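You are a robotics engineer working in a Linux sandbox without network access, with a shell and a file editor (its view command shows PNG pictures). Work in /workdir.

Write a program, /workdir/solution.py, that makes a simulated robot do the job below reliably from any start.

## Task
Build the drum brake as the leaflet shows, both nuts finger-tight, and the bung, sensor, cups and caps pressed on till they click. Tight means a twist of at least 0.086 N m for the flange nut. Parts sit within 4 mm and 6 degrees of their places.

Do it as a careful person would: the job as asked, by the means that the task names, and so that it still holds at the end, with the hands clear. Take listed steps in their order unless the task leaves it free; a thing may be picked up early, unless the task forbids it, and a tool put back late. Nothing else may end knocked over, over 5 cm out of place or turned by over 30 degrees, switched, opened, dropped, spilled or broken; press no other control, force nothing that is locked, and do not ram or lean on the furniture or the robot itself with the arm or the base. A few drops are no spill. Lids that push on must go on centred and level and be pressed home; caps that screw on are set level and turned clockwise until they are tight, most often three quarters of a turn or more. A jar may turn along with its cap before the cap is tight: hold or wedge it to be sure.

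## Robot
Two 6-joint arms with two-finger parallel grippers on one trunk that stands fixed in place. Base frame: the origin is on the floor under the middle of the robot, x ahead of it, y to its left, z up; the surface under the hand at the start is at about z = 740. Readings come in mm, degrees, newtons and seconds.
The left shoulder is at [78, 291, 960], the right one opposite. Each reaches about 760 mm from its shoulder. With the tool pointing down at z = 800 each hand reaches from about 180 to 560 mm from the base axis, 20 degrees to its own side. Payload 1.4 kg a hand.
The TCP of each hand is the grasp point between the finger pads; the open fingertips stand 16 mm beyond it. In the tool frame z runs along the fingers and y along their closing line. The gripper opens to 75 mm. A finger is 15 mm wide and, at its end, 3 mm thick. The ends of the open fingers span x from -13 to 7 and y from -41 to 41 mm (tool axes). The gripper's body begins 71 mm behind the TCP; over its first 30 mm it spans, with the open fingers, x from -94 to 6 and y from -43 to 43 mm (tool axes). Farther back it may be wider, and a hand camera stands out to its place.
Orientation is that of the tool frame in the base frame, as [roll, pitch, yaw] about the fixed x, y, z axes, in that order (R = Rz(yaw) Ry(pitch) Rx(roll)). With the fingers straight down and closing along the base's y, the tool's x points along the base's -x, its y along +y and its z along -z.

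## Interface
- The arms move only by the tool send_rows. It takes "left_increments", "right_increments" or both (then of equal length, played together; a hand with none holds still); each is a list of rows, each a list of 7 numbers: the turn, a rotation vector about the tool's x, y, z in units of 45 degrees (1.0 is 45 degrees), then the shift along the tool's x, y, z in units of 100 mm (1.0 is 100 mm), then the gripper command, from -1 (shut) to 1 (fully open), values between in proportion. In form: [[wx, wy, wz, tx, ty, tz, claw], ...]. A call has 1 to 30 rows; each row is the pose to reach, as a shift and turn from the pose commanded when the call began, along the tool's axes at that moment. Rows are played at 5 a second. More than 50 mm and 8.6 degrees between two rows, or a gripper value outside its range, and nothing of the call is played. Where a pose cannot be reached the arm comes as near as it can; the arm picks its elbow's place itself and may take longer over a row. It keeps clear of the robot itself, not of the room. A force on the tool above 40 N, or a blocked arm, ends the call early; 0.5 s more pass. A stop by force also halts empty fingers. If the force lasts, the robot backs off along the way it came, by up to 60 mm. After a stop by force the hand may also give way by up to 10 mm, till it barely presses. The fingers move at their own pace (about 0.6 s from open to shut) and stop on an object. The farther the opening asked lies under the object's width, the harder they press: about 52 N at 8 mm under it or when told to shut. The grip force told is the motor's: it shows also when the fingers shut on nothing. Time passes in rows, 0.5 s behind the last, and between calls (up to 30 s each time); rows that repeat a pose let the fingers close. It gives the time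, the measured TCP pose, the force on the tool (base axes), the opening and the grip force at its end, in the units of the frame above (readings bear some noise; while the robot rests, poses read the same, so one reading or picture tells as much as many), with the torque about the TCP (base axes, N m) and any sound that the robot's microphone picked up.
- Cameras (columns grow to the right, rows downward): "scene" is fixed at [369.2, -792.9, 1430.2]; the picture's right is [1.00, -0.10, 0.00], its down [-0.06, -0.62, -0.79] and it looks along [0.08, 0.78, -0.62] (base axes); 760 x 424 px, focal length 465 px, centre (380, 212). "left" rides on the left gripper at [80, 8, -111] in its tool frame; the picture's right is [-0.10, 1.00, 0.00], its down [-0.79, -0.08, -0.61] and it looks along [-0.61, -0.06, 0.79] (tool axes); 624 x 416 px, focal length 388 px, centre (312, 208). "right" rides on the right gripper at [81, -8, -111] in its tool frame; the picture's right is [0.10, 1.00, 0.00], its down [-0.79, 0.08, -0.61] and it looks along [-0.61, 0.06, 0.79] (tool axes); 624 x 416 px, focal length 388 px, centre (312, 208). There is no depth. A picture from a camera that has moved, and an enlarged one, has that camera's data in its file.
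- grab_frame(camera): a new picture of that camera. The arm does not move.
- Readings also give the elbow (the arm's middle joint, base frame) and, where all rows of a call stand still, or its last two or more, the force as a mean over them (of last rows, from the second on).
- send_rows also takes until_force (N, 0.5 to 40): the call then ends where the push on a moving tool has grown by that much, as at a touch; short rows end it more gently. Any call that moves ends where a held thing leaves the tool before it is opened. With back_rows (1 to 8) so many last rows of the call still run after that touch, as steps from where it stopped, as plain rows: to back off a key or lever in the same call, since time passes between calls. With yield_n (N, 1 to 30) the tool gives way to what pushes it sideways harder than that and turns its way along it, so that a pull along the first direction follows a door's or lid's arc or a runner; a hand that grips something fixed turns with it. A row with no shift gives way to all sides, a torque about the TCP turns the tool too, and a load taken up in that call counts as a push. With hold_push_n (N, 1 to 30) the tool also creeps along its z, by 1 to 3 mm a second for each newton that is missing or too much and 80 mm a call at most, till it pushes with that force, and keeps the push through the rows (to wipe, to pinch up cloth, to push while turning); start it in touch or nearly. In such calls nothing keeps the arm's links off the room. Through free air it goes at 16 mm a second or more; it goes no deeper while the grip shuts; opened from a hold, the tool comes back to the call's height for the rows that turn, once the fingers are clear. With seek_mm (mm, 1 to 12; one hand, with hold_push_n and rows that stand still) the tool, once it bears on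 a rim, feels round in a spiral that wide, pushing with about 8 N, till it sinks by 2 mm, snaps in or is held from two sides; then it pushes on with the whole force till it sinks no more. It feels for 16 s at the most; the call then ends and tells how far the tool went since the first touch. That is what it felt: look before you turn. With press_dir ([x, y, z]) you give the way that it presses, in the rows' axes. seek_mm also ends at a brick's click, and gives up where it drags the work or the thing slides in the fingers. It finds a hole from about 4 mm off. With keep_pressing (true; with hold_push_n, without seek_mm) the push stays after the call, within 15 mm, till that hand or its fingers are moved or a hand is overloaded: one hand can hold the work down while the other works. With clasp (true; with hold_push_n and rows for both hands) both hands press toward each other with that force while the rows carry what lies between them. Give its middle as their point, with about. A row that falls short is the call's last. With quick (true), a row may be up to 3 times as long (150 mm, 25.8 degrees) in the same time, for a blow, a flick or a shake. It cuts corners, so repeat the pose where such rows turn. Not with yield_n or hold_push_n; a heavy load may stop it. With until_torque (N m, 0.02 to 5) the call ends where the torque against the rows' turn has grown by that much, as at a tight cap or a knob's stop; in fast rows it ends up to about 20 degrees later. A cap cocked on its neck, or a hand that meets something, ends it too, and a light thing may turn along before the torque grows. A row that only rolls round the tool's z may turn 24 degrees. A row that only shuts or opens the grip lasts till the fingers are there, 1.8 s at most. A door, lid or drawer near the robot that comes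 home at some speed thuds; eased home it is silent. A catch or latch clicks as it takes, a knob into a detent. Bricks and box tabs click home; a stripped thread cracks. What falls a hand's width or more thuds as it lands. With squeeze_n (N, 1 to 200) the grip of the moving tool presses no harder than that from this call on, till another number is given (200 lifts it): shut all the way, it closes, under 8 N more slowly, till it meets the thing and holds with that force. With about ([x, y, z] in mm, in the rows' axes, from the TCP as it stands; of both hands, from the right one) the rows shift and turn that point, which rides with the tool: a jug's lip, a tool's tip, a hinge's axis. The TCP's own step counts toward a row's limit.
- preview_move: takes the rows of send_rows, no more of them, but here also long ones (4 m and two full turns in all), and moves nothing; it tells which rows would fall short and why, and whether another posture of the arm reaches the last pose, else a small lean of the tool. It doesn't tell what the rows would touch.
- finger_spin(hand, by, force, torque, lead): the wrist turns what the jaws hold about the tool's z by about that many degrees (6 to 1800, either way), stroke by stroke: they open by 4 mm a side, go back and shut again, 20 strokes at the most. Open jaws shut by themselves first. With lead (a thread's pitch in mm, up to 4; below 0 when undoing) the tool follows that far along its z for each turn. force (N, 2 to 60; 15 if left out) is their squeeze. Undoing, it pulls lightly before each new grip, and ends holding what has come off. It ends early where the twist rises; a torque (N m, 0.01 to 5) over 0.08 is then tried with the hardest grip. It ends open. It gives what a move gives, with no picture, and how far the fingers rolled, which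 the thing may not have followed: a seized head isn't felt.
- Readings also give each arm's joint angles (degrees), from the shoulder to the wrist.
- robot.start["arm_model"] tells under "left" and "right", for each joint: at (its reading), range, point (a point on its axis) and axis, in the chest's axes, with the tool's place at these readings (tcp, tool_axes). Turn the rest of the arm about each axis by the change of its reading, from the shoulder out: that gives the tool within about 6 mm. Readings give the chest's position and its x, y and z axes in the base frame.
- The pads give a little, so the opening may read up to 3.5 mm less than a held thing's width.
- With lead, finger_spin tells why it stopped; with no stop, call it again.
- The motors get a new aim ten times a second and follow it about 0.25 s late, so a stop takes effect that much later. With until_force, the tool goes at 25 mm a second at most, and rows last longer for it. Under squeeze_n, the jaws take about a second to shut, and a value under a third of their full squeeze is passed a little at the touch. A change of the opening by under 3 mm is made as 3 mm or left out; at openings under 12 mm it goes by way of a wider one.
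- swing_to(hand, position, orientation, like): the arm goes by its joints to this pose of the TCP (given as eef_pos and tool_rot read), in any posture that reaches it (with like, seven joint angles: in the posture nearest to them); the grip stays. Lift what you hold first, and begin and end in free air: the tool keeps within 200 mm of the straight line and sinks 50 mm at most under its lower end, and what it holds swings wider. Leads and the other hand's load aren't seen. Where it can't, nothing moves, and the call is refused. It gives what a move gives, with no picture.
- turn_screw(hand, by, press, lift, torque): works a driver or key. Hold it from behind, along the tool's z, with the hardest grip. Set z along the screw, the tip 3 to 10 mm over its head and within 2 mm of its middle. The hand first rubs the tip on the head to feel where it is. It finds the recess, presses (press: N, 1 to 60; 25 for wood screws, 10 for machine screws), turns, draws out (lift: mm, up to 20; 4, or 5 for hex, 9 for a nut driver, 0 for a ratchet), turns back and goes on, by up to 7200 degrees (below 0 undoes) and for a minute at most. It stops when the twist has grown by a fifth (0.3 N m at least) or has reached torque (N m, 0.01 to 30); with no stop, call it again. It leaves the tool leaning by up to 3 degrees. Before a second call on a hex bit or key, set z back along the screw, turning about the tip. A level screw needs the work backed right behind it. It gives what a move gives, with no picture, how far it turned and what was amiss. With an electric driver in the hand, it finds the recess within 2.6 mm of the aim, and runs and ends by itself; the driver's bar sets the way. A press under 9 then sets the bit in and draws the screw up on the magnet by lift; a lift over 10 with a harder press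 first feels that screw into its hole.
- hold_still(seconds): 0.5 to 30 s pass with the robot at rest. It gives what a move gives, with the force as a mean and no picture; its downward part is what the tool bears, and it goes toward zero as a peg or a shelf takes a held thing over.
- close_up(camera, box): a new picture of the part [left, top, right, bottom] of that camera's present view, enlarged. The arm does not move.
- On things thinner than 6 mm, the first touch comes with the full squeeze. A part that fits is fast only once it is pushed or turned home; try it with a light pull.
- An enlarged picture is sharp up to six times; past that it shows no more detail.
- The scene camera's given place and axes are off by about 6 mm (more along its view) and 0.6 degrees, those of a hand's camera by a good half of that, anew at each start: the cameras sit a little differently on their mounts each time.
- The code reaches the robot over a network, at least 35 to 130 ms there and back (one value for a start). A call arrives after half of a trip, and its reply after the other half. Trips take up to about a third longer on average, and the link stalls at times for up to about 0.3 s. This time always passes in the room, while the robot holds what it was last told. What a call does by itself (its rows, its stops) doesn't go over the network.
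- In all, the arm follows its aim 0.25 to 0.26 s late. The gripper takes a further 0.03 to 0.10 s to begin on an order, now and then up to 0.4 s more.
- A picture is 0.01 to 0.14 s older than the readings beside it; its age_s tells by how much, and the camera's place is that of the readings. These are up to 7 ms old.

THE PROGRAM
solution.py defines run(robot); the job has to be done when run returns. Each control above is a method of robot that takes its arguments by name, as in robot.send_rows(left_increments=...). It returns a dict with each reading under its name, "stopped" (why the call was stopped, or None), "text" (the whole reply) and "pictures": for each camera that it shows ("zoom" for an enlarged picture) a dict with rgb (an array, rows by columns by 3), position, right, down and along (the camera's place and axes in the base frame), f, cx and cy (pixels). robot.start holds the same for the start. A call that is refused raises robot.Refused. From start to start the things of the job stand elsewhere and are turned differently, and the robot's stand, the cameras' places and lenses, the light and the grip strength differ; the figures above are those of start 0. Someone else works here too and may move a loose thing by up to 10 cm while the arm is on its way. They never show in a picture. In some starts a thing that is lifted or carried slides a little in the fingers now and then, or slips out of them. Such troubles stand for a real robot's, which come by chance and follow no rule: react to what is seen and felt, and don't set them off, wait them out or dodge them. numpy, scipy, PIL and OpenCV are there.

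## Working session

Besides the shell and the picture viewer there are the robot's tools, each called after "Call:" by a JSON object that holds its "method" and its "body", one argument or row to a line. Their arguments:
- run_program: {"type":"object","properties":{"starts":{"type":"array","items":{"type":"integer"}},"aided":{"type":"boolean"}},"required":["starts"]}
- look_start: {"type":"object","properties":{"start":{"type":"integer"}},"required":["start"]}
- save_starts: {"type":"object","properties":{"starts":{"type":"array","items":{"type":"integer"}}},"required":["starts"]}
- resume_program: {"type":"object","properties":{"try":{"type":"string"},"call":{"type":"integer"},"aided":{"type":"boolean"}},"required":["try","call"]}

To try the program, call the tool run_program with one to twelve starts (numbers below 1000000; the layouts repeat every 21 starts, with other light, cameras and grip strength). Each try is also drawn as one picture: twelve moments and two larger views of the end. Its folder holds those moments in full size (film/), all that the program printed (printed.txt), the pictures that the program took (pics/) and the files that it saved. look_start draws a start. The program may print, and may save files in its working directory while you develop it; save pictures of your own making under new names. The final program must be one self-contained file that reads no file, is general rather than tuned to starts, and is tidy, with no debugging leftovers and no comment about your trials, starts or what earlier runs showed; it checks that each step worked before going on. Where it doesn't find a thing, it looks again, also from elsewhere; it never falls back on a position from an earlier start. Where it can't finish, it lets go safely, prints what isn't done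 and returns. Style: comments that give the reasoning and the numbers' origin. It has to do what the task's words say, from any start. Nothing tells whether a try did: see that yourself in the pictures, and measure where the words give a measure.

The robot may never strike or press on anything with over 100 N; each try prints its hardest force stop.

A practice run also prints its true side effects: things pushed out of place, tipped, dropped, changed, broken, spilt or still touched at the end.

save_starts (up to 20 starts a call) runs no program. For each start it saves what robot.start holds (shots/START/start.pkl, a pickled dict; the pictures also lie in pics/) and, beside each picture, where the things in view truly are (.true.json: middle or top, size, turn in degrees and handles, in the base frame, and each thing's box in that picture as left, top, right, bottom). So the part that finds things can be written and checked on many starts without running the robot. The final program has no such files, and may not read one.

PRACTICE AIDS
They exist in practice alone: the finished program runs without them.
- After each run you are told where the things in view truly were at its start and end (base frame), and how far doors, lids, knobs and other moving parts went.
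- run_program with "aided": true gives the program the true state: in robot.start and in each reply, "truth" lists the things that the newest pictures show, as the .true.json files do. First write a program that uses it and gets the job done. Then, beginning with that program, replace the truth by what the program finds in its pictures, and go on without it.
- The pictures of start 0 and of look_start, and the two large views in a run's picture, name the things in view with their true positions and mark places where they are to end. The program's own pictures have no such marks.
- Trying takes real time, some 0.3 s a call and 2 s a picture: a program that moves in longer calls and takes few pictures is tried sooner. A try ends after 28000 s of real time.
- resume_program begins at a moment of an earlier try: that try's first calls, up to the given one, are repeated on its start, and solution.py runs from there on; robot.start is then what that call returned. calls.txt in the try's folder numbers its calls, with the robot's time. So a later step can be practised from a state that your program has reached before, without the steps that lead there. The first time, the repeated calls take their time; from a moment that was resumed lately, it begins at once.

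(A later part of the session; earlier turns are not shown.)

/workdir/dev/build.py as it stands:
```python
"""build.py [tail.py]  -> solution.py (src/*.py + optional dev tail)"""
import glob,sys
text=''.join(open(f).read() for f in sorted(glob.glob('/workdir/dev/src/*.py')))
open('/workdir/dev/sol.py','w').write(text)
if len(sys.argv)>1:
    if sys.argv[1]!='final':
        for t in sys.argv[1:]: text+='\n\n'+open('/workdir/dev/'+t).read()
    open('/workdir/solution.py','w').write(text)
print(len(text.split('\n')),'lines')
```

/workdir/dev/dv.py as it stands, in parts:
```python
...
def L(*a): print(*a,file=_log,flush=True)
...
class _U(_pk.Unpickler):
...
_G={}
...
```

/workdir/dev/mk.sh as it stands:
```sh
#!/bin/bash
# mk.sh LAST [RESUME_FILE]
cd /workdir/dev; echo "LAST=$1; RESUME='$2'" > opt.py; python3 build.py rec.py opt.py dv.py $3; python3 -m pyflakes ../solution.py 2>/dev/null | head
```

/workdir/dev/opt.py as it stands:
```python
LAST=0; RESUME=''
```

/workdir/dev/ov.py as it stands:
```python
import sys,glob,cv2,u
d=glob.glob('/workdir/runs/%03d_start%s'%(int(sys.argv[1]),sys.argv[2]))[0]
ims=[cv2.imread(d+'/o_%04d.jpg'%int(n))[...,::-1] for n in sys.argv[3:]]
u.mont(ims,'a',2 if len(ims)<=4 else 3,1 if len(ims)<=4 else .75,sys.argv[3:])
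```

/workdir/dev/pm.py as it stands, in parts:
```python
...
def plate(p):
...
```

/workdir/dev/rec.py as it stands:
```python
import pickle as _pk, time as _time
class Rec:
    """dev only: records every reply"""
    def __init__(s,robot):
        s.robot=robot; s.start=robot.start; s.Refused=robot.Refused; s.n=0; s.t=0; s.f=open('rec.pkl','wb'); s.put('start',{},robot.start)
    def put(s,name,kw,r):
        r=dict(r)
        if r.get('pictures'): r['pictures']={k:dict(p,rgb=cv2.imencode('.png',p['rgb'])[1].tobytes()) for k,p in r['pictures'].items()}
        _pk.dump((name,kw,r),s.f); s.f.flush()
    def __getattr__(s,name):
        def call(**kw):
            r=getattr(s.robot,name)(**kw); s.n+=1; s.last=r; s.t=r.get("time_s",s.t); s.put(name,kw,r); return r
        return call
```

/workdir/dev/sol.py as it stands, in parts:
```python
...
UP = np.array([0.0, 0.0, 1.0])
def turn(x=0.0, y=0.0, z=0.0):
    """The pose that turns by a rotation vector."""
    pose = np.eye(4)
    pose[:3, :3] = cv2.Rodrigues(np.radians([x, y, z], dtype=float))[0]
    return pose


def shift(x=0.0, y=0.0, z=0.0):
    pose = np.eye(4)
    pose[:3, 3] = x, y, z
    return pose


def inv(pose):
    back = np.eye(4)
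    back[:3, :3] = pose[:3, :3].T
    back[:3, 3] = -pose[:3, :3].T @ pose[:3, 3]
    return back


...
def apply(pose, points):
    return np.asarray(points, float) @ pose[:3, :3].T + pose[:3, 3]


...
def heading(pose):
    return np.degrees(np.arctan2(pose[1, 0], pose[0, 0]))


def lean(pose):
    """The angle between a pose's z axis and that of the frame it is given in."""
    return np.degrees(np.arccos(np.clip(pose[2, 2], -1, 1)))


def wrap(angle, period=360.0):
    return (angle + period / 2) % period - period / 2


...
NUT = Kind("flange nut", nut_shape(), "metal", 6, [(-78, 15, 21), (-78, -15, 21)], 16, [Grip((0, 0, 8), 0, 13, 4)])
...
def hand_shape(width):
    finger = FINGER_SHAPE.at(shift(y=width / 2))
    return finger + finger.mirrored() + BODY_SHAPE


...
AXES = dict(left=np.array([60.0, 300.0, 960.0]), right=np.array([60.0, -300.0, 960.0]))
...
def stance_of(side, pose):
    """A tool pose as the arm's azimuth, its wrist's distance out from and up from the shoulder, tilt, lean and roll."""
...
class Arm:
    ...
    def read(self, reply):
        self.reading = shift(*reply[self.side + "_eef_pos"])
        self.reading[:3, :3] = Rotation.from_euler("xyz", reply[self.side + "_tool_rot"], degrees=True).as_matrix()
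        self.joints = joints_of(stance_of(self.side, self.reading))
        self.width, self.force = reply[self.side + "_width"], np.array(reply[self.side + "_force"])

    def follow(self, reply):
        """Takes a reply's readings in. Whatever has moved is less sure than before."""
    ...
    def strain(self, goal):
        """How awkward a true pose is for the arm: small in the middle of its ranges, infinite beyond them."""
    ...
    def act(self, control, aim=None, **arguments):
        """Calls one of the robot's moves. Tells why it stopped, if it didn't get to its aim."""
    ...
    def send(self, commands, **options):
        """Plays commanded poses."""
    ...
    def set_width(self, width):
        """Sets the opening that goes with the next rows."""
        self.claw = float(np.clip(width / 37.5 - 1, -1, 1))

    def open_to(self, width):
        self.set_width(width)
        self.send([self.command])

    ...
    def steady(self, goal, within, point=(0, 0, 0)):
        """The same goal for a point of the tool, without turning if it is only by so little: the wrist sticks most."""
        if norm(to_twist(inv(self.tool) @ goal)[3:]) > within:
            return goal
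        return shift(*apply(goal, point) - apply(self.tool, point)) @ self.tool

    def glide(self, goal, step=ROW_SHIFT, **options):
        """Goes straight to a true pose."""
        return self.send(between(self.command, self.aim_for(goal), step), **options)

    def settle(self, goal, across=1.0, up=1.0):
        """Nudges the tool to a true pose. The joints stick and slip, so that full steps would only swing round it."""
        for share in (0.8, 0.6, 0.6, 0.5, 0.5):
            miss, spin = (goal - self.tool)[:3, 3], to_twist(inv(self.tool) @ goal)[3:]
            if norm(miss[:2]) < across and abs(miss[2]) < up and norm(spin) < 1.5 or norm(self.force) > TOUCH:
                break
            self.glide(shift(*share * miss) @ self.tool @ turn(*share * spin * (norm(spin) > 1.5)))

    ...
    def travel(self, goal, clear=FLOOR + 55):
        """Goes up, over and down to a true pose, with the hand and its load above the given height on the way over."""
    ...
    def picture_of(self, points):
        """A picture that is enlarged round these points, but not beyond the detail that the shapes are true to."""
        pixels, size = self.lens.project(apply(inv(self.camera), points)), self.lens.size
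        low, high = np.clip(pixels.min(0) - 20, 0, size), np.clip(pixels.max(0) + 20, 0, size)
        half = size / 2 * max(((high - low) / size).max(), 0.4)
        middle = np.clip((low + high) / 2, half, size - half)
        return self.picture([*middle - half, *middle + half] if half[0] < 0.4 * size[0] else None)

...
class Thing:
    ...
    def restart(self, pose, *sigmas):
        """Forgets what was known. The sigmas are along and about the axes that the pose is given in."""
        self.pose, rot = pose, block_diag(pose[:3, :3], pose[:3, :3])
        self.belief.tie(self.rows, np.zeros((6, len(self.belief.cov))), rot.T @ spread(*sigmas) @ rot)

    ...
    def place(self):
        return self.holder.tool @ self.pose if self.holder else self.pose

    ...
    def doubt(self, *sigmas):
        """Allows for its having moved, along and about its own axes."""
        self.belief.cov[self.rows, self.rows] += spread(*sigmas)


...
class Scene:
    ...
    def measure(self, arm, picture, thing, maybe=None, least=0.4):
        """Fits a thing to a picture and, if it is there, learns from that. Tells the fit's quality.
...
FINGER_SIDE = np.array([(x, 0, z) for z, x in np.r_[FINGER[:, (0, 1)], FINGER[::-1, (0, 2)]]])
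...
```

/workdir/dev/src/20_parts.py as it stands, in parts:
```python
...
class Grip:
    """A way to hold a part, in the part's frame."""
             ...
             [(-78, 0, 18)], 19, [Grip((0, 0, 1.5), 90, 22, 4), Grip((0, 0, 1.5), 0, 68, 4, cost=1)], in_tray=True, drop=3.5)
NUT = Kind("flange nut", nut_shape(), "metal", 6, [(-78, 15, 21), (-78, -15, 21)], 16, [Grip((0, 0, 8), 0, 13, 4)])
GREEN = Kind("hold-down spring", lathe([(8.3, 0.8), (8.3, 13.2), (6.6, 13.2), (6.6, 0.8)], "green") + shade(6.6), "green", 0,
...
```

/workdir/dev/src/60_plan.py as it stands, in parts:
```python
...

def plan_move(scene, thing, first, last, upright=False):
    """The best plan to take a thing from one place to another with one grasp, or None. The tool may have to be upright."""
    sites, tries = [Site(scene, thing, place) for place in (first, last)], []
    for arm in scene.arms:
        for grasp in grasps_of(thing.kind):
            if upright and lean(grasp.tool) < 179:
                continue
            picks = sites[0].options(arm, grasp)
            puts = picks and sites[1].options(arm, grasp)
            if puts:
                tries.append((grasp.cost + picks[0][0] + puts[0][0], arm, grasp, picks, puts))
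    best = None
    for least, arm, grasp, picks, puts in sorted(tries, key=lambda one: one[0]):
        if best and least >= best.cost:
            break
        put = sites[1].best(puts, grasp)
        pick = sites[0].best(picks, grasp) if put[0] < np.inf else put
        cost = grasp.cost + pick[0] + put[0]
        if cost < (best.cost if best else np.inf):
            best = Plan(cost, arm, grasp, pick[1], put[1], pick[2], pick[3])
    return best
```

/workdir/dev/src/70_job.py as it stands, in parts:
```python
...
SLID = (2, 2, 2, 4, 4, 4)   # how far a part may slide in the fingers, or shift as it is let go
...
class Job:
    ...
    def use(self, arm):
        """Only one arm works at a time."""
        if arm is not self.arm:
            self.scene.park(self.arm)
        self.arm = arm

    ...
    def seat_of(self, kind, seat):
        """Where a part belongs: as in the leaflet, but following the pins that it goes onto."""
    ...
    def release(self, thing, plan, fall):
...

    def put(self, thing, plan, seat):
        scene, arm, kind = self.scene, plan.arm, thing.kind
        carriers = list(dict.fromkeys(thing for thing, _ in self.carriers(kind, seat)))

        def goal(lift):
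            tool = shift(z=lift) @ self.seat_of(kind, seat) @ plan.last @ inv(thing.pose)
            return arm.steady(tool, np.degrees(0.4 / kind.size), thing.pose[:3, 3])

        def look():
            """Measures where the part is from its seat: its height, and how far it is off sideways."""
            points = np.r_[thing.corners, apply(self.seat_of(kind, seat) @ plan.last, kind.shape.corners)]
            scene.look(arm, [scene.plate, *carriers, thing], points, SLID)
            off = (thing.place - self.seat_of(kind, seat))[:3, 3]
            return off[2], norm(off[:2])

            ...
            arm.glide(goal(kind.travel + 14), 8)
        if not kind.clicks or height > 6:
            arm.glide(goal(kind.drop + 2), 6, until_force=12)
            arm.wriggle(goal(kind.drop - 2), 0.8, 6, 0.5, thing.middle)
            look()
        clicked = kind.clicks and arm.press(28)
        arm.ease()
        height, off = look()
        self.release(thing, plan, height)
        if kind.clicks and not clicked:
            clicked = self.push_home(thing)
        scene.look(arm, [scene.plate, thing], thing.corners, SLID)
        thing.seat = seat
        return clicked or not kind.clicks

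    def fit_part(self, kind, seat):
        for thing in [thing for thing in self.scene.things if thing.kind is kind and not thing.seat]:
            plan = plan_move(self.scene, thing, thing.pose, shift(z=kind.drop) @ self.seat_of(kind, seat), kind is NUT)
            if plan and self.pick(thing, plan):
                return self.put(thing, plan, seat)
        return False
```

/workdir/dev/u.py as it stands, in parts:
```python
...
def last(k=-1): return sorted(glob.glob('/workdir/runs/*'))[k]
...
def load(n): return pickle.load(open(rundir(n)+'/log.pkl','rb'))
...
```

Call:
{"method": "resume_program", "body": {
  "try": "017_start1",
  "call": 253
}}

```text
start 1: the program ran to its end; ended at 490 s after 23 calls; force stops 0; side effects: none; picture: runs/018_start1/film.png
truly, at the start (base frame, mm): wheel cylinder middle [398.0, 240.0, 757.0], turned -89.0 degrees; anchor block middle [471.0, 382.0, 749.0], turned -110.0 degrees; anchor cover plate middle [540.0, 403.0, 754.0], turned -92.0 degrees; leading brake shoe middle [524.0, 176.0, 756.0], turned -84.0 degrees; green hold-down spring middle [559.0, -255.0, 747.0], turned -66.0 degrees; trailing brake shoe middle [510.0, -89.0, 756.0], turned -107.0 degrees; green hold-down spring middle [615.0, -249.0, 747.0], turned -63.0 degrees; handbrake lever middle [689.0, 399.0, 760.0], turned -2.0 degrees; adjuster pawl middle [655.0, 402.0, 760.0], turned -2.0 degrees; adjuster strut middle [592.0, 401.0, 757.0], turned -92.0 degrees; red return spring middle [757.0, -275.0, 746.0], turned -87.0 degrees; blue return spring middle [689.0, -283.0, 746.0], turned -99.0 degrees; spring cup middle [443.0, -276.0, 744.0], turned -62.0 degrees; teal pivot cap middle [465.0, -218.0, 745.0],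 turned -80.0 degrees; flange nut middle [344.0, 105.0, 746.0], turned -68.0 degrees; spring cup middle [545.0, -330.0, 744.0], turned -73.0 degrees
truly, at the end (base frame, mm): wheel cylinder middle [608.0, 40.0, 785.0], turned 90.0 degrees; anchor block middle [457.0, 40.0, 777.0], turned 90.0 degrees; anchor cover plate middle [457.0, 40.0, 788.0], turned -90.0 degrees; leading brake shoe middle [533.0, 103.0, 784.0], turned -90.0 degrees; green hold-down spring middle [559.0, -255.0, 747.0], turned -66.0 degrees; trailing brake shoe middle [533.0, -23.0, 784.0], turned -90.0 degrees; green hold-down spring middle [615.0, -249.0, 747.0], turned -63.0 degrees; handbrake lever middle [689.0, 399.0, 760.0], turned -2.0 degrees; adjuster pawl middle [655.0, 402.0, 760.0], turned -2.0 degrees; adjuster strut middle [592.0, 401.0, 757.0], turned -92.0 degrees; red return spring middle [757.0, -275.0, 746.0], turned -87.0 degrees; blue return spring middle [689.0, -283.0, 746.0], turned -99.0 degrees; spring cup middle [443.0, -276.0, 744.0], turned -62.0 degrees; teal pivot cap middle [465.0, -218.0, 745.0], turned -80.0 degrees; flange nut middle [457.0, 55.0, 799.0], turned -25.0 degrees; spring cup middle [545.0, -330.0, 744.0], turned -73.0 degrees
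```

```bash
cd /workdir/runs/018_start1; grep -v "see .*q0.[6-9].$" log.txt | cut -c1-500; ls o_*
```

```text
plan flange nut [339.0 105.6 740.0] 20 left cost 1.1 lean 0 w13 in 0 out 0 (array([-0.0, -0.0, -4.2]), array([-0.0, -0.0, 29.4]))
254  travel l by [-113.5   61.1  -41.1] miss [4.5 0.7 4.3] 0.9 f[0.7 0.0 0.3] w20.9
    see flange nut q0.73 moved [ 0.1 -0.5 -0.2 -0.0  0.0  1.7]
256  glide l by [ -4.3  -1.1 -34.6] miss [ 0.5  1.3 -0.2] 0.5 f[ 0.8 -0.8  1.1] w20.9
258  glide l by [  0.1  -1.0 -13.2] miss [-0.9  0.3 -0.1] 0.1 f[0.3 0.7 0.7] w20.9 {'until_force': 9.0}
259  send l [340.5 104.6 760.2] f[0.5 1.3 4.1] w11.9
260  glide l by [ 0.0  0.0 40.0] miss [ 0.1 -0.0 -3.6] 0.1 f[-0.3  0.7 -0.5] w11.9
    see flange nut q0.65 moved [ 0.5 -0.6 -0.8 -0.2 -0.0 -0.2]
True
262  travel l by [113.4 -46.4  45.8] miss [ 1.5 -0.3  3.2] 0.8 f[ 2.5 -1.7  0.3] w11.9
    see backing pl q0.72 moved [-0.9 -0.9  0.5 -0.1  0.1 -0.2]
      OFF [ 2.3  0.3 34.7  0.0 -0.4 -0.4]
264  glide l by [ -2.3  -0.3 -14.7] miss [ 0.1  0.3 -1.5] 0.7 f[ 3.6 -2.5 -0.9] w11.9
      OFF [ 0.3  0.5 18.2 -0.1 -0.3  0.1]
266  wriggle l by [-0.3 -0.5 -7.2] miss [ 1.5 -1.0  2.5] 0.4 f[-2.3  2.4 -1.6] w11.9
    see backing pl q0.73 moved [-0.0  0.5 -1.0  0.1  0.0  0.0]
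      OFF [ 1.5 -1.5 14.6 -0.5 -0.8  0.0]
268  wriggle l by [-1.6  1.5 -8.6] miss [ 0.3 -0.1 -0.9] 0.1 f[ 3.5 -2.1  3.0] w11.9
    see backing pl q0.65 moved [-1.1  0.2 -1.8  0.1  0.2 -0.1]
      OFF [ 1.2 -0.2  6.6 -0.4 -0.8  0.0]
      OFF [ 1.3 -0.3  6.5 -0.4 -0.7  0.0]
#### ckpt call 270 step 7 t 356.1 cpu 3
271  send l [453.5  60.6 816.5] f[-1.4  0.8  0.2] w21.6 {'hand': 'left', 'by': 360, 'force': 15, 'torque': 0.15, 'lead': 1.25} TEXT fingers rolled: 360.0 | strokes: 5
t 390.8 [-37.5 439.8  97.3   2.9  -0.1 -81.6]
    see backing pl q0.62 moved [-0.0  2.6 -0.4  0.5  0.0  0.1]
273  send l [452.6  57.3 816.6] f[-2.0  1.3 -0.5] w21.6 {'hand': 'left', 'by': 360, 'force': 15, 'torque': 0.15, 'lead': 1.25} TEXT fingers rolled: 360.0 | strokes: 6
t 437.7 [-37.1 440.9  97.5   3.2  -0.9 -79.4]
    see backing pl q0.61 moved [-1.1 -1.4  0.3 -0.0  0.1 -0.3]
275  send l [452.3  59.2 812.5] f[ 1.6 -0.9  0.7] w21.6 {'hand': 'left', 'by': 360, 'force': 15, 'torque': 0.15, 'lead': 1.25} TEXT fingers rolled: 360.0 | strokes: 6
t 490.1 [-36.8 439.5  94.8   3.5  -1.5 -78.3]
    see backing pl q0.63 moved [-0.6 -0.9 -0.1  0.0  0.0 -0.2]
o_0255.jpg
o_0257.jpg
o_0261.jpg
o_0263.jpg
o_0265.jpg
o_0267.jpg
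o_0269.jpg
o_0270.jpg
o_0272.jpg
o_0274.jpg
o_0276.jpg
```

```bash
cd /workdir/dev; python3 ov.py 18 1 261 267 270 272 274 276
```

```text
(no output)
```

View /workdir/v/a.png

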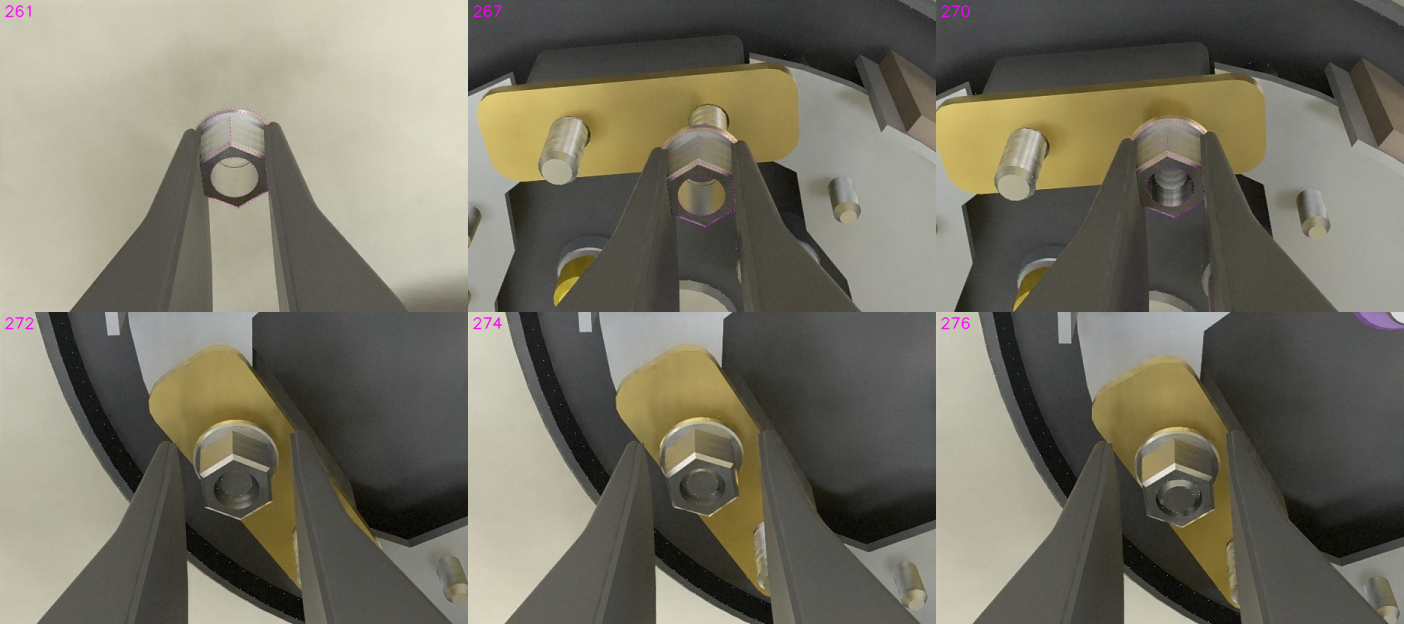

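```bash
cd /workdir/dev; cat > x1.py <<'E'
def run(robot):
    robot=_G['robot']=Rec(robot)
    job,first=_U(open('/workdir/runs/018_start1/ck_270.pkl','rb')).load(); robot.n=275; job.robot=robot
    kind,seat=NUT,NUT.seats[0]
    _G['job']=job; _G['seat']=(kind,seat); scene=job.scene
    arm=job.arm; thing=arm.load; arm.load=None; arm.follow(robot.start); arm.command=arm.reading
    for k in range(3):
        arm.act(robot.finger_spin,None,hand=arm.side,by=1800 if k==0 else 120,force=15,torque=0.15,lead=1.25)
        L(robot.last['text'][-700:])
        L('t',robot.t,stance_of(arm.side,arm.reading))
        pic=arm.picture_of(thing.corners); scene.measure(arm,pic,scene.plate)
E
./mk.sh 0 '' x1.py
```

```text
1638 lines
```

Call:
{"method": "resume_program", "body": {
  "try": "018_start1",
  "call": 275
}}

```text
start 1: the program ran to its end; ended at 593 s after 6 calls; force stops 0; side effects: none; picture: runs/019_start1/film.png
truly, at the start (base frame, mm): wheel cylinder middle [398.0, 240.0, 757.0], turned -89.0 degrees; anchor block middle [471.0, 382.0, 749.0], turned -110.0 degrees; anchor cover plate middle [540.0, 403.0, 754.0], turned -92.0 degrees; leading brake shoe middle [524.0, 176.0, 756.0], turned -84.0 degrees; green hold-down spring middle [559.0, -255.0, 747.0], turned -66.0 degrees; trailing brake shoe middle [510.0, -89.0, 756.0], turned -107.0 degrees; green hold-down spring middle [615.0, -249.0, 747.0], turned -63.0 degrees; handbrake lever middle [689.0, 399.0, 760.0], turned -2.0 degrees; adjuster pawl middle [655.0, 402.0, 760.0], turned -2.0 degrees; adjuster strut middle [592.0, 401.0, 757.0], turned -92.0 degrees; red return spring middle [757.0, -275.0, 746.0], turned -87.0 degrees; blue return spring middle [689.0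, -283.0, 746.0], turned -99.0 degrees; spring cup middle [443.0, -276.0, 744.0], turned -62.0 degrees; teal pivot cap middle [465.0, -218.0, 745.0], turned -80.0 degrees; flange nut middle [344.0, 105.0, 746.0], turned -68.0 degrees; spring cup middle [545.0, -330.0, 744.0], turned -73.0 degrees
truly, at the end (base frame, mm): wheel cylinder middle [608.0, 40.0, 785.0], turned 90.0 degrees; anchor block middle [457.0, 40.0, 777.0], turned 90.0 degrees; anchor cover plate middle [457.0, 40.0, 788.0], turned -90.0 degrees; leading brake shoe middle [533.0, 103.0, 784.0], turned -90.0 degrees; green hold-down spring middle [559.0, -255.0, 747.0], turned -66.0 degrees; trailing brake shoe middle [533.0, -23.0, 784.0], turned -90.0 degrees; green hold-down spring middle [615.0, -249.0, 747.0], turned -63.0 degrees; handbrake lever middle [689.0, 399.0, 760.0], turned -2.0 degrees; adjuster pawl middle [655.0, 402.0, 760.0], turned -2.0 degrees; adjuster strut middle [592.0, 401.0, 757.0], turned -92.0 degrees; red return spring middle [757.0, -275.0, 746.0], turned -87.0 degrees; blue return spring middle [689.0, -283.0, 746.0], turned -99.0 degrees; spring cup middle [443.0, -276.0, 744.0], turned -62.0 degrees; teal pivot cap middle [465.0, -218.0, 745.0], turned -80.0 degrees; flange nut middle [457.0, 55.0, 797.0], turned 28.0 degrees; spring cup middle [545.0, -330.0, 744.0], turned -73.0 degrees
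```

```bash
cd /workdir/runs/019_start1; grep -v -E "^(right|chest|ht_|_)" log.txt | cut -c1-400; ls o_*; cd /workdir/dev; python3 ov.py 19 1 277 279 281
```

```text
276  send l [454.0  60.8 816.2] f[-1.0  1.1 -0.6] w21.6 {'hand': 'left', 'by': 1800, 'force': 15, 'torque': 0.15, 'lead': 1.25} TEXT fingers rolled: 430.0 | strokes: 7
, 56.7]
left_force: [-1.0, 1.1, -0.6]
left_mean force: [-1.34, 0.55, 0.37]
left_ft_torque: [-0.05, 0.02, 0.03]
left_width: 21.6
left_grasp_force: 0.0
left_joint angles: [36.9, 47.5, 0.0, 74.9, 53.9, 88.3, -86.3]
left_elbow: [230.9, 171.0, 1138.9]
fingers rolled: 430.0
strokes: 7
t 552.0 [-36.9 433.7  98.0   3.7  -1.7 -86.3]
    see backing pl q0.60 moved [ 0.3  2.5 -0.5  0.4  0.0  0.1]
278  send l [451.7  58.2 814.8] f[ 1.5 -1.3  0.5] w21.6 {'hand': 'left', 'by': 120, 'force': 15, 'torque': 0.15, 'lead': 1.25} TEXT fingers rolled: 120.0 | strokes: 2
2.5, 57.3]
left_force: [1.5, -1.3, 0.5]
left_mean force: [1.46, -1.39, 0.1]
left_ft_torque: [0.0, 0.01, -0.01]
left_width: 21.6
left_grasp_force: 0.0
left_joint angles: [36.7, 47.6, 0.0, 75.1, 53.8, 87.7, -85.9]
left_elbow: [231.9, 171.8, 1138.1]
fingers rolled: 120.0
strokes: 2
t 572.3 [-36.7 433.4  96.1   3.6  -2.2 -85.8]
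    see backing pl q0.63 moved [-0.8 -1.8  0.8 -0.1  0.1 -0.2]
280  send l [452.6  59.2 813.2] f[ 1.2 -0.2 -0.7] w21.6 {'hand': 'left', 'by': 120, 'force': 15, 'torque': 0.15, 'lead': 1.25} TEXT fingers rolled: 120.0 | strokes: 2
.4, 57.3]
left_force: [1.2, -0.2, -0.7]
left_mean force: [1.63, -1.26, 0.31]
left_ft_torque: [0.02, 0.03, 0.03]
left_width: 21.6
left_grasp_force: 0.2
left_joint angles: [36.2, 47.6, 0.0, 75.2, 53.5, 86.9, -86.3]
left_elbow: [233.0, 173.1, 1138.0]
fingers rolled: 120.0
strokes: 2
t 592.5 [-36.3 433.3  96.0   3.7  -3.2 -86.2]
    see backing pl q0.63
o_0277.jpg
o_0279.jpg
o_0281.jpg
```

View /workdir/v/a.png

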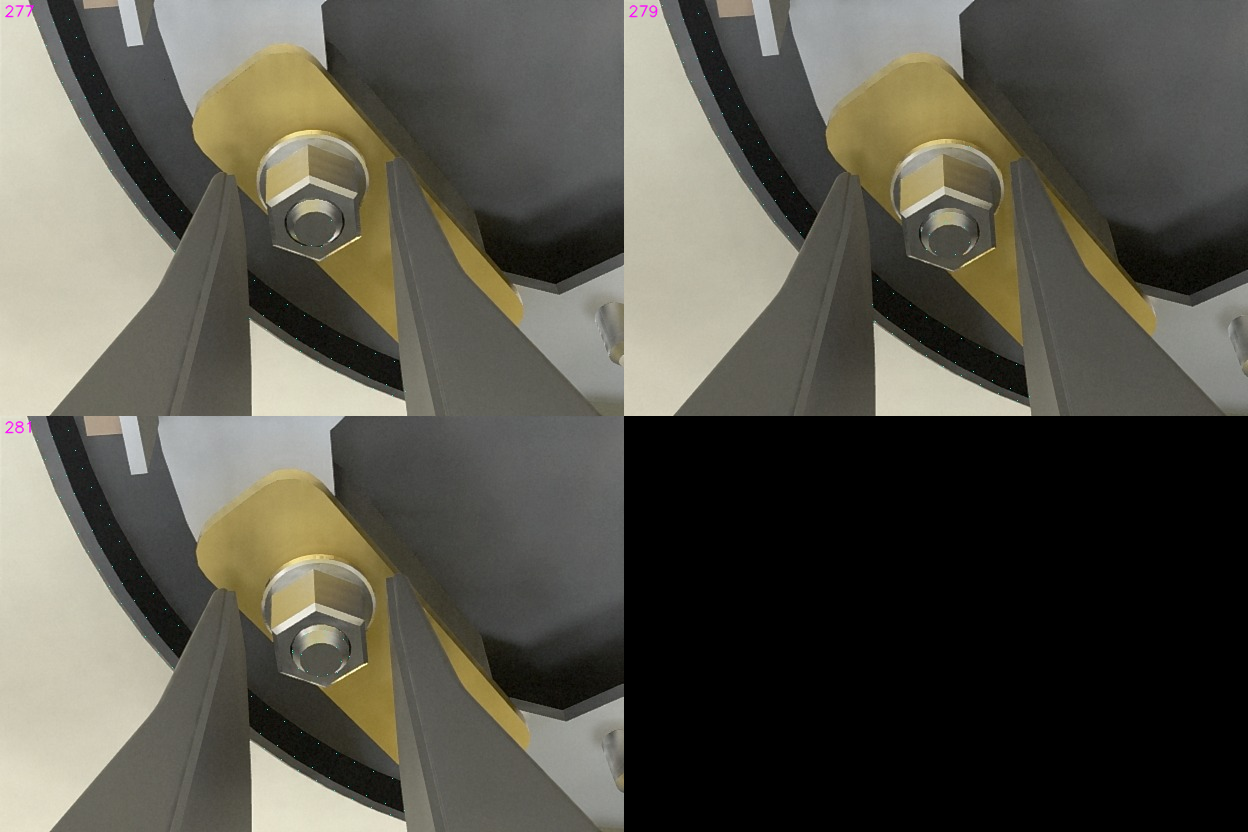

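```bash
cd /workdir/dev; python3 - <<'E'
p='src/70_job.py'; s=open(p).read()
s=s.replace('''    def put(self, thing''','''    def spin_pose(self, arm, place, roll=-80):
        """Where the tool takes a nut to spin it. It leans a little if it must, to reach the strokes' rolls from -20 on."""
        x, y, _ = place[:3, 3] - AXES[arm.side]
        for tilt in range(8):
            start, goal = (shift(*place[:3, 3] + 8.5 * UP) @ turn(z=np.degrees(np.arctan2(y, x))) @ turn(y=-tilt)
                           @ turn(z=angle) @ turn(y=180) @ shift(z=-12) for angle in (-20, roll))
            if arm.strain(start) < np.inf:
                break
        return tilt, goal

    def screw_home(self, thing):
        """Spins a nut that stands on its stud down till it is tight."""
        scene = self.scene
        self.use(min(scene.arms, key=lambda arm: self.spin_pose(arm, thing.pose)[0]))
        arm = self.arm
        arm.set_width(21)
        arm.travel(shift(z=16) @ self.spin_pose(arm, thing.pose)[1])
        for _ in range(14):
            scene.look(arm, [scene.plate, thing], thing.corners)
            goal = self.spin_pose(arm, thing.pose)[1]
            arm.glide(arm.steady(goal, 1, (0, 0, 12)), 5)
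            arm.settle(goal, 1.5, 1.2)
            stopped = arm.act(self.robot.finger_spin, hand=arm.side, by=360, force=15, torque=0.15, lead=1.0)
            thing.pose = shift(z=-0.9) @ thing.pose
            thing.doubt(0.2, 0.2, 0.6, 0.3, 0.3, 20)
            if stopped:
                break
        scene.look(arm, [scene.plate, thing], thing.corners)
        arm.glide(shift(z=30) @ arm.tool, 10)
        return True

    def put(self, thing''')
open(p,'w').write(s)
E
cat > x1.py <<'E'
def run(robot):
    robot=_G['robot']=Rec(robot)
    job,first=_U(open('/workdir/runs/018_start1/ck_270.pkl','rb')).load(); robot.n=281; job.robot=robot
    kind,seat=NUT,NUT.seats[0]
    _G['job']=job; _G['seat']=(kind,seat); scene=job.scene
    arm=job.arm; thing=arm.load; arm.load=None; arm.follow(robot.start); arm.command=arm.reading
    thing.holder=None; thing.restart(shift(z=2)@job.seat_of(kind,seat),.3,.3,1,.5,.5,20)
    job.screw_home(thing)
    # probe: how does the torque grow with the angle?
    goal=job.spin_pose(arm,thing.pose,-50)[1]
    arm.glide(shift(z=15)@goal); scene.look(arm,[scene.plate,thing],thing.corners,SLID)
    yaw=wrap(heading(inv(goal@turn(y=180))@thing.pose),60); L('yaw',yaw)
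    goal=job.spin_pose(arm,thing.pose,-50+yaw)[1]
    arm.glide(shift(z=15)@goal); arm.glide(goal,5); arm.open_to(0)
    for k in range(16):
        arm.send([arm.command@turn(z=2)]); L('   roll',stance_of(arm.side,arm.command)[5],stance_of(arm.side,arm.reading)[5],robot.last['left_ft_torque'])
        if robot.last['left_ft_torque'][2]>.3: break
    arm.open_to(21); scene.look(arm,[scene.plate,thing],thing.corners,SLID)
E
./mk.sh 0 '' x1.py
```

```text
1676 lines
```

Call:
{"method": "resume_program", "body": {
  "try": "019_start1",
  "call": 281
}}

```text
start 1: the program ran to its end; ended at 710 s after 21 calls; force stops 0; side effects: none; picture: runs/020_start1/film.png
truly, at the start (base frame, mm): wheel cylinder middle [398.0, 240.0, 757.0], turned -89.0 degrees; anchor block middle [471.0, 382.0, 749.0], turned -110.0 degrees; anchor cover plate middle [540.0, 403.0, 754.0], turned -92.0 degrees; leading brake shoe middle [524.0, 176.0, 756.0], turned -84.0 degrees; green hold-down spring middle [559.0, -255.0, 747.0], turned -66.0 degrees; trailing brake shoe middle [510.0, -89.0, 756.0], turned -107.0 degrees; green hold-down spring middle [615.0, -249.0, 747.0], turned -63.0 degrees; handbrake lever middle [689.0, 399.0, 760.0], turned -2.0 degrees; adjuster pawl middle [655.0, 402.0, 760.0], turned -2.0 degrees; adjuster strut middle [592.0, 401.0, 757.0], turned -92.0 degrees; red return spring middle [757.0, -275.0, 746.0], turned -87.0 degrees; blue return spring middle [689.0, -283.0, 746.0], turned -99.0 degrees; spring cup middle [443.0, -276.0, 744.0], turned -62.0 degrees; teal pivot cap middle [465.0, -218.0, 745.0], turned -80.0 degrees; flange nut middle [344.0, 105.0, 746.0], turned -68.0 degrees; spring cup middle [545.0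, -330.0, 744.0], turned -73.0 degrees
truly, at the end (base frame, mm): wheel cylinder middle [608.0, 40.0, 785.0], turned 90.0 degrees; anchor block middle [457.0, 40.0, 777.0], turned 90.0 degrees; anchor cover plate middle [457.0, 40.0, 788.0], turned -90.0 degrees; leading brake shoe middle [533.0, 103.0, 784.0], turned -90.0 degrees; green hold-down spring middle [559.0, -255.0, 747.0], turned -66.0 degrees; trailing brake shoe middle [533.0, -23.0, 784.0], turned -90.0 degrees; green hold-down spring middle [615.0, -249.0, 747.0], turned -63.0 degrees; handbrake lever middle [689.0, 399.0, 760.0], turned -2.0 degrees; adjuster pawl middle [655.0, 402.0, 760.0], turned -2.0 degrees; adjuster strut middle [592.0, 401.0, 757.0], turned -92.0 degrees; red return spring middle [757.0, -275.0, 746.0], turned -87.0 degrees; blue return spring middle [689.0, -283.0, 746.0], turned -99.0 degrees; spring cup middle [443.0, -276.0, 744.0], turned -62.0 degrees; teal pivot cap middle [465.0, -218.0, 745.0], turned -80.0 degrees; flange nut middle [457.0, 55.0, 795.0], turned -51.0 degrees; spring cup middle [545.0, -330.0, 744.0], turned -73.0 degrees
```

```bash
cd /workdir/runs/020_start1; grep -v -E "^[0-9]+  send l .*w1[0-9.]*$" log.txt | cut -c1-400
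```

```text
282  travel l by [-0.3 -4.0 14.8] miss [1.1 0.5 2.5] 0.2 f[ 2.1 -1.0 -0.4] w21.6
    see backing pl q0.62 moved [-0.6  1.1 -0.6  0.2  0.2 -0.0]
    see flange nut q0.70 moved [ 0.1 -0.2  0.2  0.1 -0.0 -2.1]
      OFF [ 0.1 -0.2  2.2  0.1 -0.0 -2.1]
284  glide l by [ -1.4   0.3 -18.5] miss [ 0.5 -0.2  1.1] 0.0 f[ 0.7 -0.8 -0.1] w21.6
285  send l [452.6  59.6 813.1] f[ 0.0 -0.7  0.0] w21.6 {'hand': 'left', 'by': 360, 'force': 15, 'torque': 0.15, 'lead': 1.0} TEXT fingers rolled: 360.0 | strokes: 6
    see backing pl q0.61 moved [-0.0  1.1 -0.1  0.2  0.0  0.0]
    see flange nut q0.71 moved [-0.2 -0.3 -0.6  0.1  0.2 10.3]
      OFF [-0.2 -0.4  0.7  0.2  0.2  8.2]
287  glide l by [ 0.8 -0.9 -2.6] miss [0.6 0.1 0.5] 0.3 f[-2.6  2.6  0.5] w21.6
288  send l [452.3  54.7 809.3] f[-0.6  1.3 -0.6] w21.6 STOP the twist at the wrist rose to the torque asked for {'hand': 'left', 'by': 360, 'force': 15, 'torque': 0.15, 'lead': 1.0} TEXT fingers rolled: 260.0 | strokes: 7
    see backing pl q0.53 moved [-1.9 -2.7 -0.3 -0.3  0.2 -0.2]
    see flange nut q0.72 moved [  0.3   0.4   0.2   0.5   0.0 -23.1]
      OFF [ -0.0  -0.0  -0.0   0.7   0.3 -14.9]
290  glide l by [ 0.0  0.0 30.0] miss [-0.3 -0.2 -2.9] 0.4 f[ 0.3  0.5 -1.2] w21.6
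291  glide l by [  0.1   1.9 -11.5] miss [-1.4  0.5  0.3] 0.4 f[ 3.5 -2.5 -0.8] w21.6
    see backing pl q0.61
    see flange nut q0.71
      OFF [  0.1   0.1   0.3   0.7   0.3 -14.8]
yaw 7.392634499757591
293  glide l by [ 1.8 -0.3  0.0] miss [ 1.0 -1.1  2.6] 0.9 f[-4.1  2.3  0.3] w21.6
294  glide l by [ -1.0   1.1 -17.6] miss [ 0.3 -0.2  1.5] 0.2 f[-0.4  0.3  0.4] w21.6
   roll -41.450080291720944 -40.24458411242494 [-0.02, -0.17, 0.12]
   roll -43.3179626401741 -41.43956081958202 [-0.07, 0.03, 0.24]
   roll -45.18957436699943 -43.19552733649076 [0.0, -0.09, 0.22]
   roll -47.06506798905743 -44.98032060627539 [-0.13, -0.1, 0.26]
   roll -48.94459488384723 -46.647878933814084 [0.11, 0.11, 0.36]
301  send l [454.3  60.3 810.3] f[ 1.6 -0.8  0.3] w20.9
    see backing pl q0.60 moved [ 0.7  1.5  0.1  0.1 -0.0  0.2]
    see flange nut q0.70 moved [ 0.1  0.4  0.0  2.5  0.4 -6.3]
      OFF [  0.2   0.6   0.3   3.2   0.3 -21.2]
```

```bash
cd /workdir/dev; python3 - <<'E'
p='src/70_job.py'; s=open(p).read()
a=s.index('    def screw_home'); b=s.index('    def put(self')
s=s[:a]+'''    def screw_home(self, thing, seat):
        """Spins a nut that stands on its stud down till it is tight, and is so again with a fresh grip."""
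        scene, stops = self.scene, 0

        def height():
            return (thing.pose - self.seat_of(NUT, seat))[2, 3]

        def goal(lift=0.0):
            return self.spin_pose(arm, shift(z=max(height(), 0) + lift) @ self.seat_of(NUT, seat))[1]

        arm = min(scene.arms, key=lambda arm: self.spin_pose(arm, thing.pose)[0])
        self.use(arm)
        arm.set_width(21)
        arm.travel(goal(18))
        scene.look(arm, [scene.plate, thing], thing.corners)
        for _ in range(12):   # it takes six turns
            arm.glide(arm.steady(goal(), 1, (0, 0, 12)), 5)
            arm.settle(goal(), 1.5, 1.2)
            # About twice the twist asked for, as the reading is rough. The studs are M8, with a pitch of 1.25.
            stopped = arm.act(self.robot.finger_spin, hand=arm.side, by=360, force=15, torque=0.16, lead=1.25)
            thing.pose = shift(z=-np.clip(height(), 0, 1)) @ thing.pose
            thing.doubt(0.1, 0.1, 0.7, 0.1, 0.1, 20)
            scene.look(arm, [scene.plate, thing], thing.corners)
            stops = stops + 1 if "twist" in (stopped or "") and height() < 1.2 else 0
            if stops == 2:
                break
        arm.glide(shift(z=30) @ arm.tool, 10)
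        return stops == 2

'''+s[b:]
s=s.replace('''        self.release(thing, plan, height)
''','''        self.release(thing, plan, 0 if kind is NUT else height)
        if kind is NUT and not self.screw_home(thing, seat):
            return False
''').replace(", kind is NUT)",")")
open(p,'w').write(s)
p='src/60_plan.py'; s=open(p).read()
s=s.replace(", upright=False","").replace(" The tool may have to be upright.","").replace('''            if upright and lean(grasp.tool) < 179:
                continue
''','')
open(p,'w').write(s)
p='src/20_parts.py'; s=open(p).read()
s=s.replace("16, [Grip((0, 0, 8), 0, 13, 4)])","16, [Grip((0, 0, 8), 0, 13, 4)],\n           drop=6.5)")
open(p,'w').write(s)
E
./mk.sh 20 /workdir/runs/017_start1/ck_253.pkl
```

```text
1665 lines
```

Call:
{"method": "resume_program", "body": {
  "try": "017_start1",
  "call": 253
}}

```text
start 1: the program ran to its end; ended at 360 s after 18 calls; force stops 0; side effects: none; picture: runs/021_start1/film.png
truly, at the start (base frame, mm): wheel cylinder middle [398.0, 240.0, 757.0], turned -89.0 degrees; anchor block middle [471.0, 382.0, 749.0], turned -110.0 degrees; anchor cover plate middle [540.0, 403.0, 754.0], turned -92.0 degrees; leading brake shoe middle [524.0, 176.0, 756.0], turned -84.0 degrees; green hold-down spring middle [559.0, -255.0, 747.0], turned -66.0 degrees; trailing brake shoe middle [510.0, -89.0, 756.0], turned -107.0 degrees; green hold-down spring middle [615.0, -249.0, 747.0], turned -63.0 degrees; handbrake lever middle [689.0, 399.0, 760.0], turned -2.0 degrees; adjuster pawl middle [655.0, 402.0, 760.0], turned -2.0 degrees; adjuster strut middle [592.0, 401.0, 757.0], turned -92.0 degrees; red return spring middle [757.0, -275.0, 746.0],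 turned -87.0 degrees; blue return spring middle [689.0, -283.0, 746.0], turned -99.0 degrees; spring cup middle [443.0, -276.0, 744.0], turned -62.0 degrees; teal pivot cap middle [465.0, -218.0, 745.0], turned -80.0 degrees; flange nut middle [344.0, 105.0, 746.0], turned -68.0 degrees; spring cup middle [545.0, -330.0, 744.0], turned -73.0 degrees
truly, at the end (base frame, mm): wheel cylinder middle [608.0, 40.0, 785.0], turned 90.0 degrees; anchor block middle [457.0, 40.0, 777.0], turned 90.0 degrees; anchor cover plate middle [457.0, 40.0, 788.0], turned -90.0 degrees; leading brake shoe middle [533.0, 103.0, 784.0], turned -90.0 degrees; green hold-down spring middle [559.0, -255.0, 747.0], turned -66.0 degrees; trailing brake shoe middle [533.0, -23.0, 784.0], turned -90.0 degrees; green hold-down spring middle [615.0, -249.0, 747.0], turned -63.0 degrees; handbrake lever middle [689.0, 399.0, 760.0], turned -2.0 degrees; adjuster pawl middle [655.0, 402.0, 760.0], turned -2.0 degrees; adjuster strut middle [592.0, 401.0, 757.0], turned -92.0 degrees; red return spring middle [757.0, -275.0, 746.0], turned -87.0 degrees; blue return spring middle [689.0, -283.0, 746.0], turned -99.0 degrees; spring cup middle [443.0, -276.0, 744.0], turned -62.0 degrees; teal pivot cap middle [465.0, -218.0, 745.0], turned -80.0 degrees; spring cup middle [545.0, -330.0, 744.0], turned -73.0 degrees; teal pivot cap middle [397.0, -217.0, 745.0], turned -54.0 degrees
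failed 7 flange nut
```

```bash
cd /workdir/runs/021_start1; grep -E "^(=====|plan|####)|OFF|STOP|heard|q0.[0-5]" log.txt | cut -c1-150
```

```text
#### ckpt call 253 step 7 t 0 cpu 1
===== 7 flange nut
plan flange nut [339.0 105.6 740.0] 20 left cost 0.6 lean 4 w13 in 0 out 0 (array([ 4.0, -0.3, -4.3]), array([ 3.4,  2.0, 30.1]))
plan flange nut [324.5 -38.9 740.0] 50 left cost 0.6 lean 4 w13 in 0 out 0 (array([  3.8,  -1.2, -16.9]), array([ 3.4,  2.0, 30.1]))
===== False []
```

```bash
cd /workdir/runs/021_start1; cut -c1-220 log.txt; ls o_*; cd /workdir/dev; python3 ov.py 21 1 255 257 264 266
```

```text
#### ckpt call 253 step 7 t 0 cpu 1
===== 7 flange nut
plan flange nut [339.0 105.6 740.0] 20 left cost 0.6 lean 4 w13 in 0 out 0 (array([ 4.0, -0.3, -4.3]), array([ 3.4,  2.0, 30.1]))
254  travel l by [-114.4   61.9  -40.7] miss [4.0 0.8 3.7] 1.0 f[1.3 1.0 1.4] w20.9
    see flange nut q0.72 moved [ 0.1 -0.7 -0.2 -0.0  0.0  1.9]
256  glide l by [ -3.9  -1.5 -33.9] miss [1.2 1.0 0.6] 0.9 f[-0.4  0.6  1.4] w20.9
    see flange nut q0.65
258  glide l by [ -0.9  -1.3 -14.0] miss [-1.5  0.0 -1.4] 0.2 f[-1.0  1.1  1.2] w20.9 {'until_force': 9.0}
259  send l [339.2 103.1 759.4] f[-1.3  0.9  1.4] w15.1
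260  send l [338.6 103.4 759.2] f[0.2 0.5 0.8] w21.2
261  glide l by [1.4 0.8 4.1] miss [-0.8  0.8 -2.4] 0.2 f[-0.1 -0.5 -1.0] w21.2
262  glide l by [ 0.8 -0.8 13.2] miss [ 0.7 -0.6 -0.7] 0.3 f[ 0.0 -0.3 -1.3] w21.2
plan flange nut [324.5 -38.9 740.0] 50 left cost 0.6 lean 4 w13 in 0 out 0 (array([  3.8,  -1.2, -16.9]), array([ 3.4,  2.0, 30.1]))
263  travel l by [ -15.9 -143.2   30.8] miss [ 5.0 -0.1  4.2] 0.9 f[ 1.4 -1.6  0.0] w21.2
    see flange nut q0.69 moved [ 7.4 -3.8 -0.0 -0.1  0.0 -4.6]
265  glide l by [  2.5  -3.0 -34.2] miss [ 0.5  1.0 -0.5] 0.4 f[-2.3  2.2  1.0] w21.2
    see flange nut q0.66
267  glide l by [ -0.9  -1.3 -13.2] miss [ 0.3 -0.4 -0.7] 0.1 f[-0.8  0.3  0.5] w21.2 {'until_force': 9.0}
268  send l [332.7 -44.7 760.3] f[-0.6  2.5  1.3] w15.1
269  send l [332.3 -44.1 759.6] f[ 0.5 -0.8 -1.1] w21.2
270  glide l by [-0.3  1.0  3.8] miss [-0.7  0.9 -2.7] 0.2 f[ 1.4 -1.9 -0.9] w21.2
271  glide l by [ 0.7 -0.9 13.5] miss [ 0.7 -0.2 -0.3] 0.4 f[ 0.0 -0.9 -1.8] w21.2
===== False []
o_0255.jpg
o_0257.jpg
o_0264.jpg
o_0266.jpg
```

View /workdir/v/a.png

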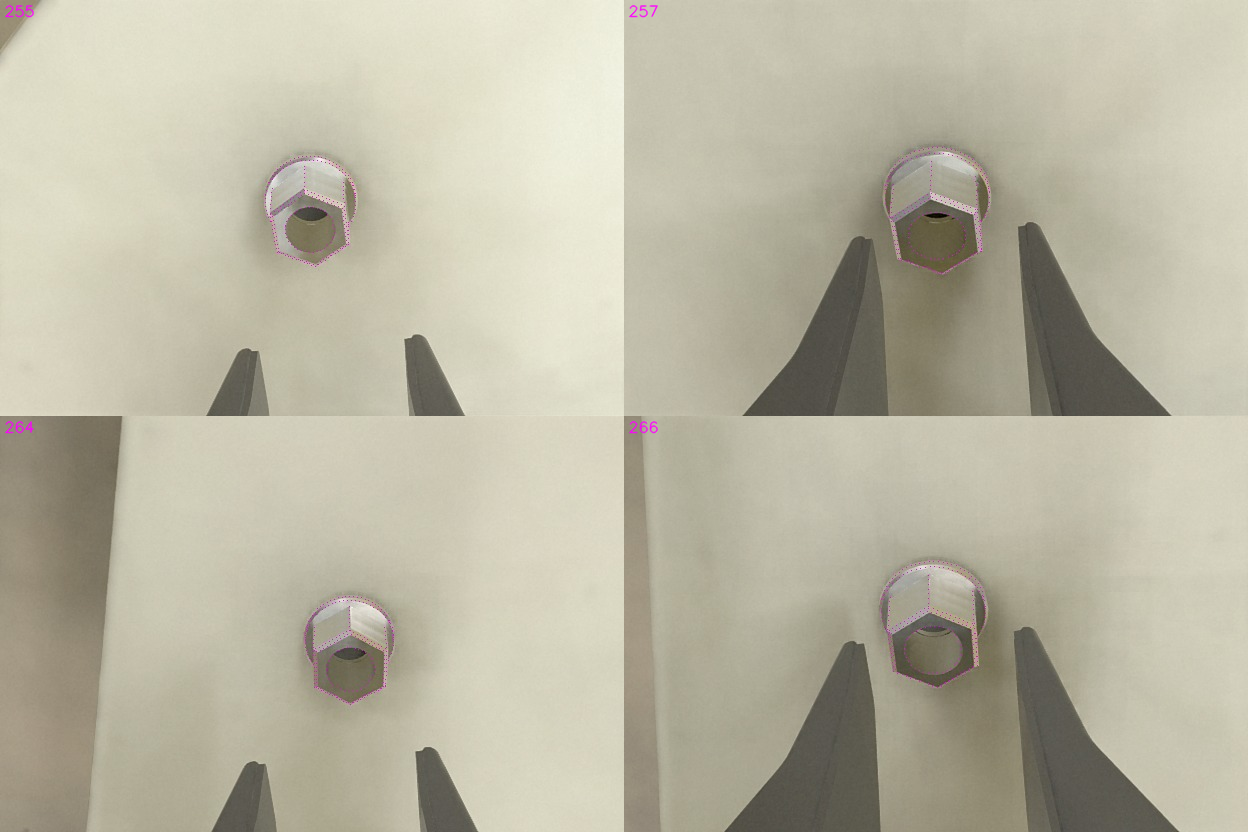

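```bash
cd /workdir/dev; cat > x1.py <<'E'
def run(robot):
    robot=_G['robot']=Rec(robot)
    job,first=_U(open('/workdir/runs/013_start1/ck_054.pkl','rb')).load(); robot.n=54; job.robot=robot
    scene=job.scene
    for a in scene.arms: a.sounds=''
    for arm in scene.arms:
      job.use(arm)
      for tilt,w in ((16,0),(16,18),(16,50),(36,18)):
        arm.set_width(w)
        p=apply(scene.plate.pose,(20,-45 if arm.side=='right' else 30,0)) if w<30 else apply(scene.plate.pose,(30,0,0))
        x,y,_=p-AXES[arm.side]
        rot=turn(z=np.degrees(np.arctan2(y,x)))@turn(y=180-tilt-(8 if arm.side=='right' else 0))
        tip=min(apply(rot,FINGER_SIDE),key=lambda q:q[2])
        goal=lambda l: shift(*p-tip+l*UP)@rot
        def low(): return apply(inv(scene.plate.pose)@arm.tool,hand_shape(round(arm.width,1)).corners)[:,2].min()
        arm.travel(goal(20)); scene.look(arm,[scene.plate]); arm.glide(goal(6)); scene.look(arm,[scene.plate]); L('RES free',low(),arm.force[2])
        arm.glide(goal(-4),3); scene.look(arm,[scene.plate]);scene.look(arm,[scene.plate],apply(shift(*p),np.array([[40,40,0],[-40,-40,0.]]))); L('RES',arm.side,tilt,w,'low %.1f'%low(),'f %.1f'%arm.force[2])
        arm.glide(goal(20))
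E
./mk.sh 0 '' x1.py
```

```text
1685 lines
```

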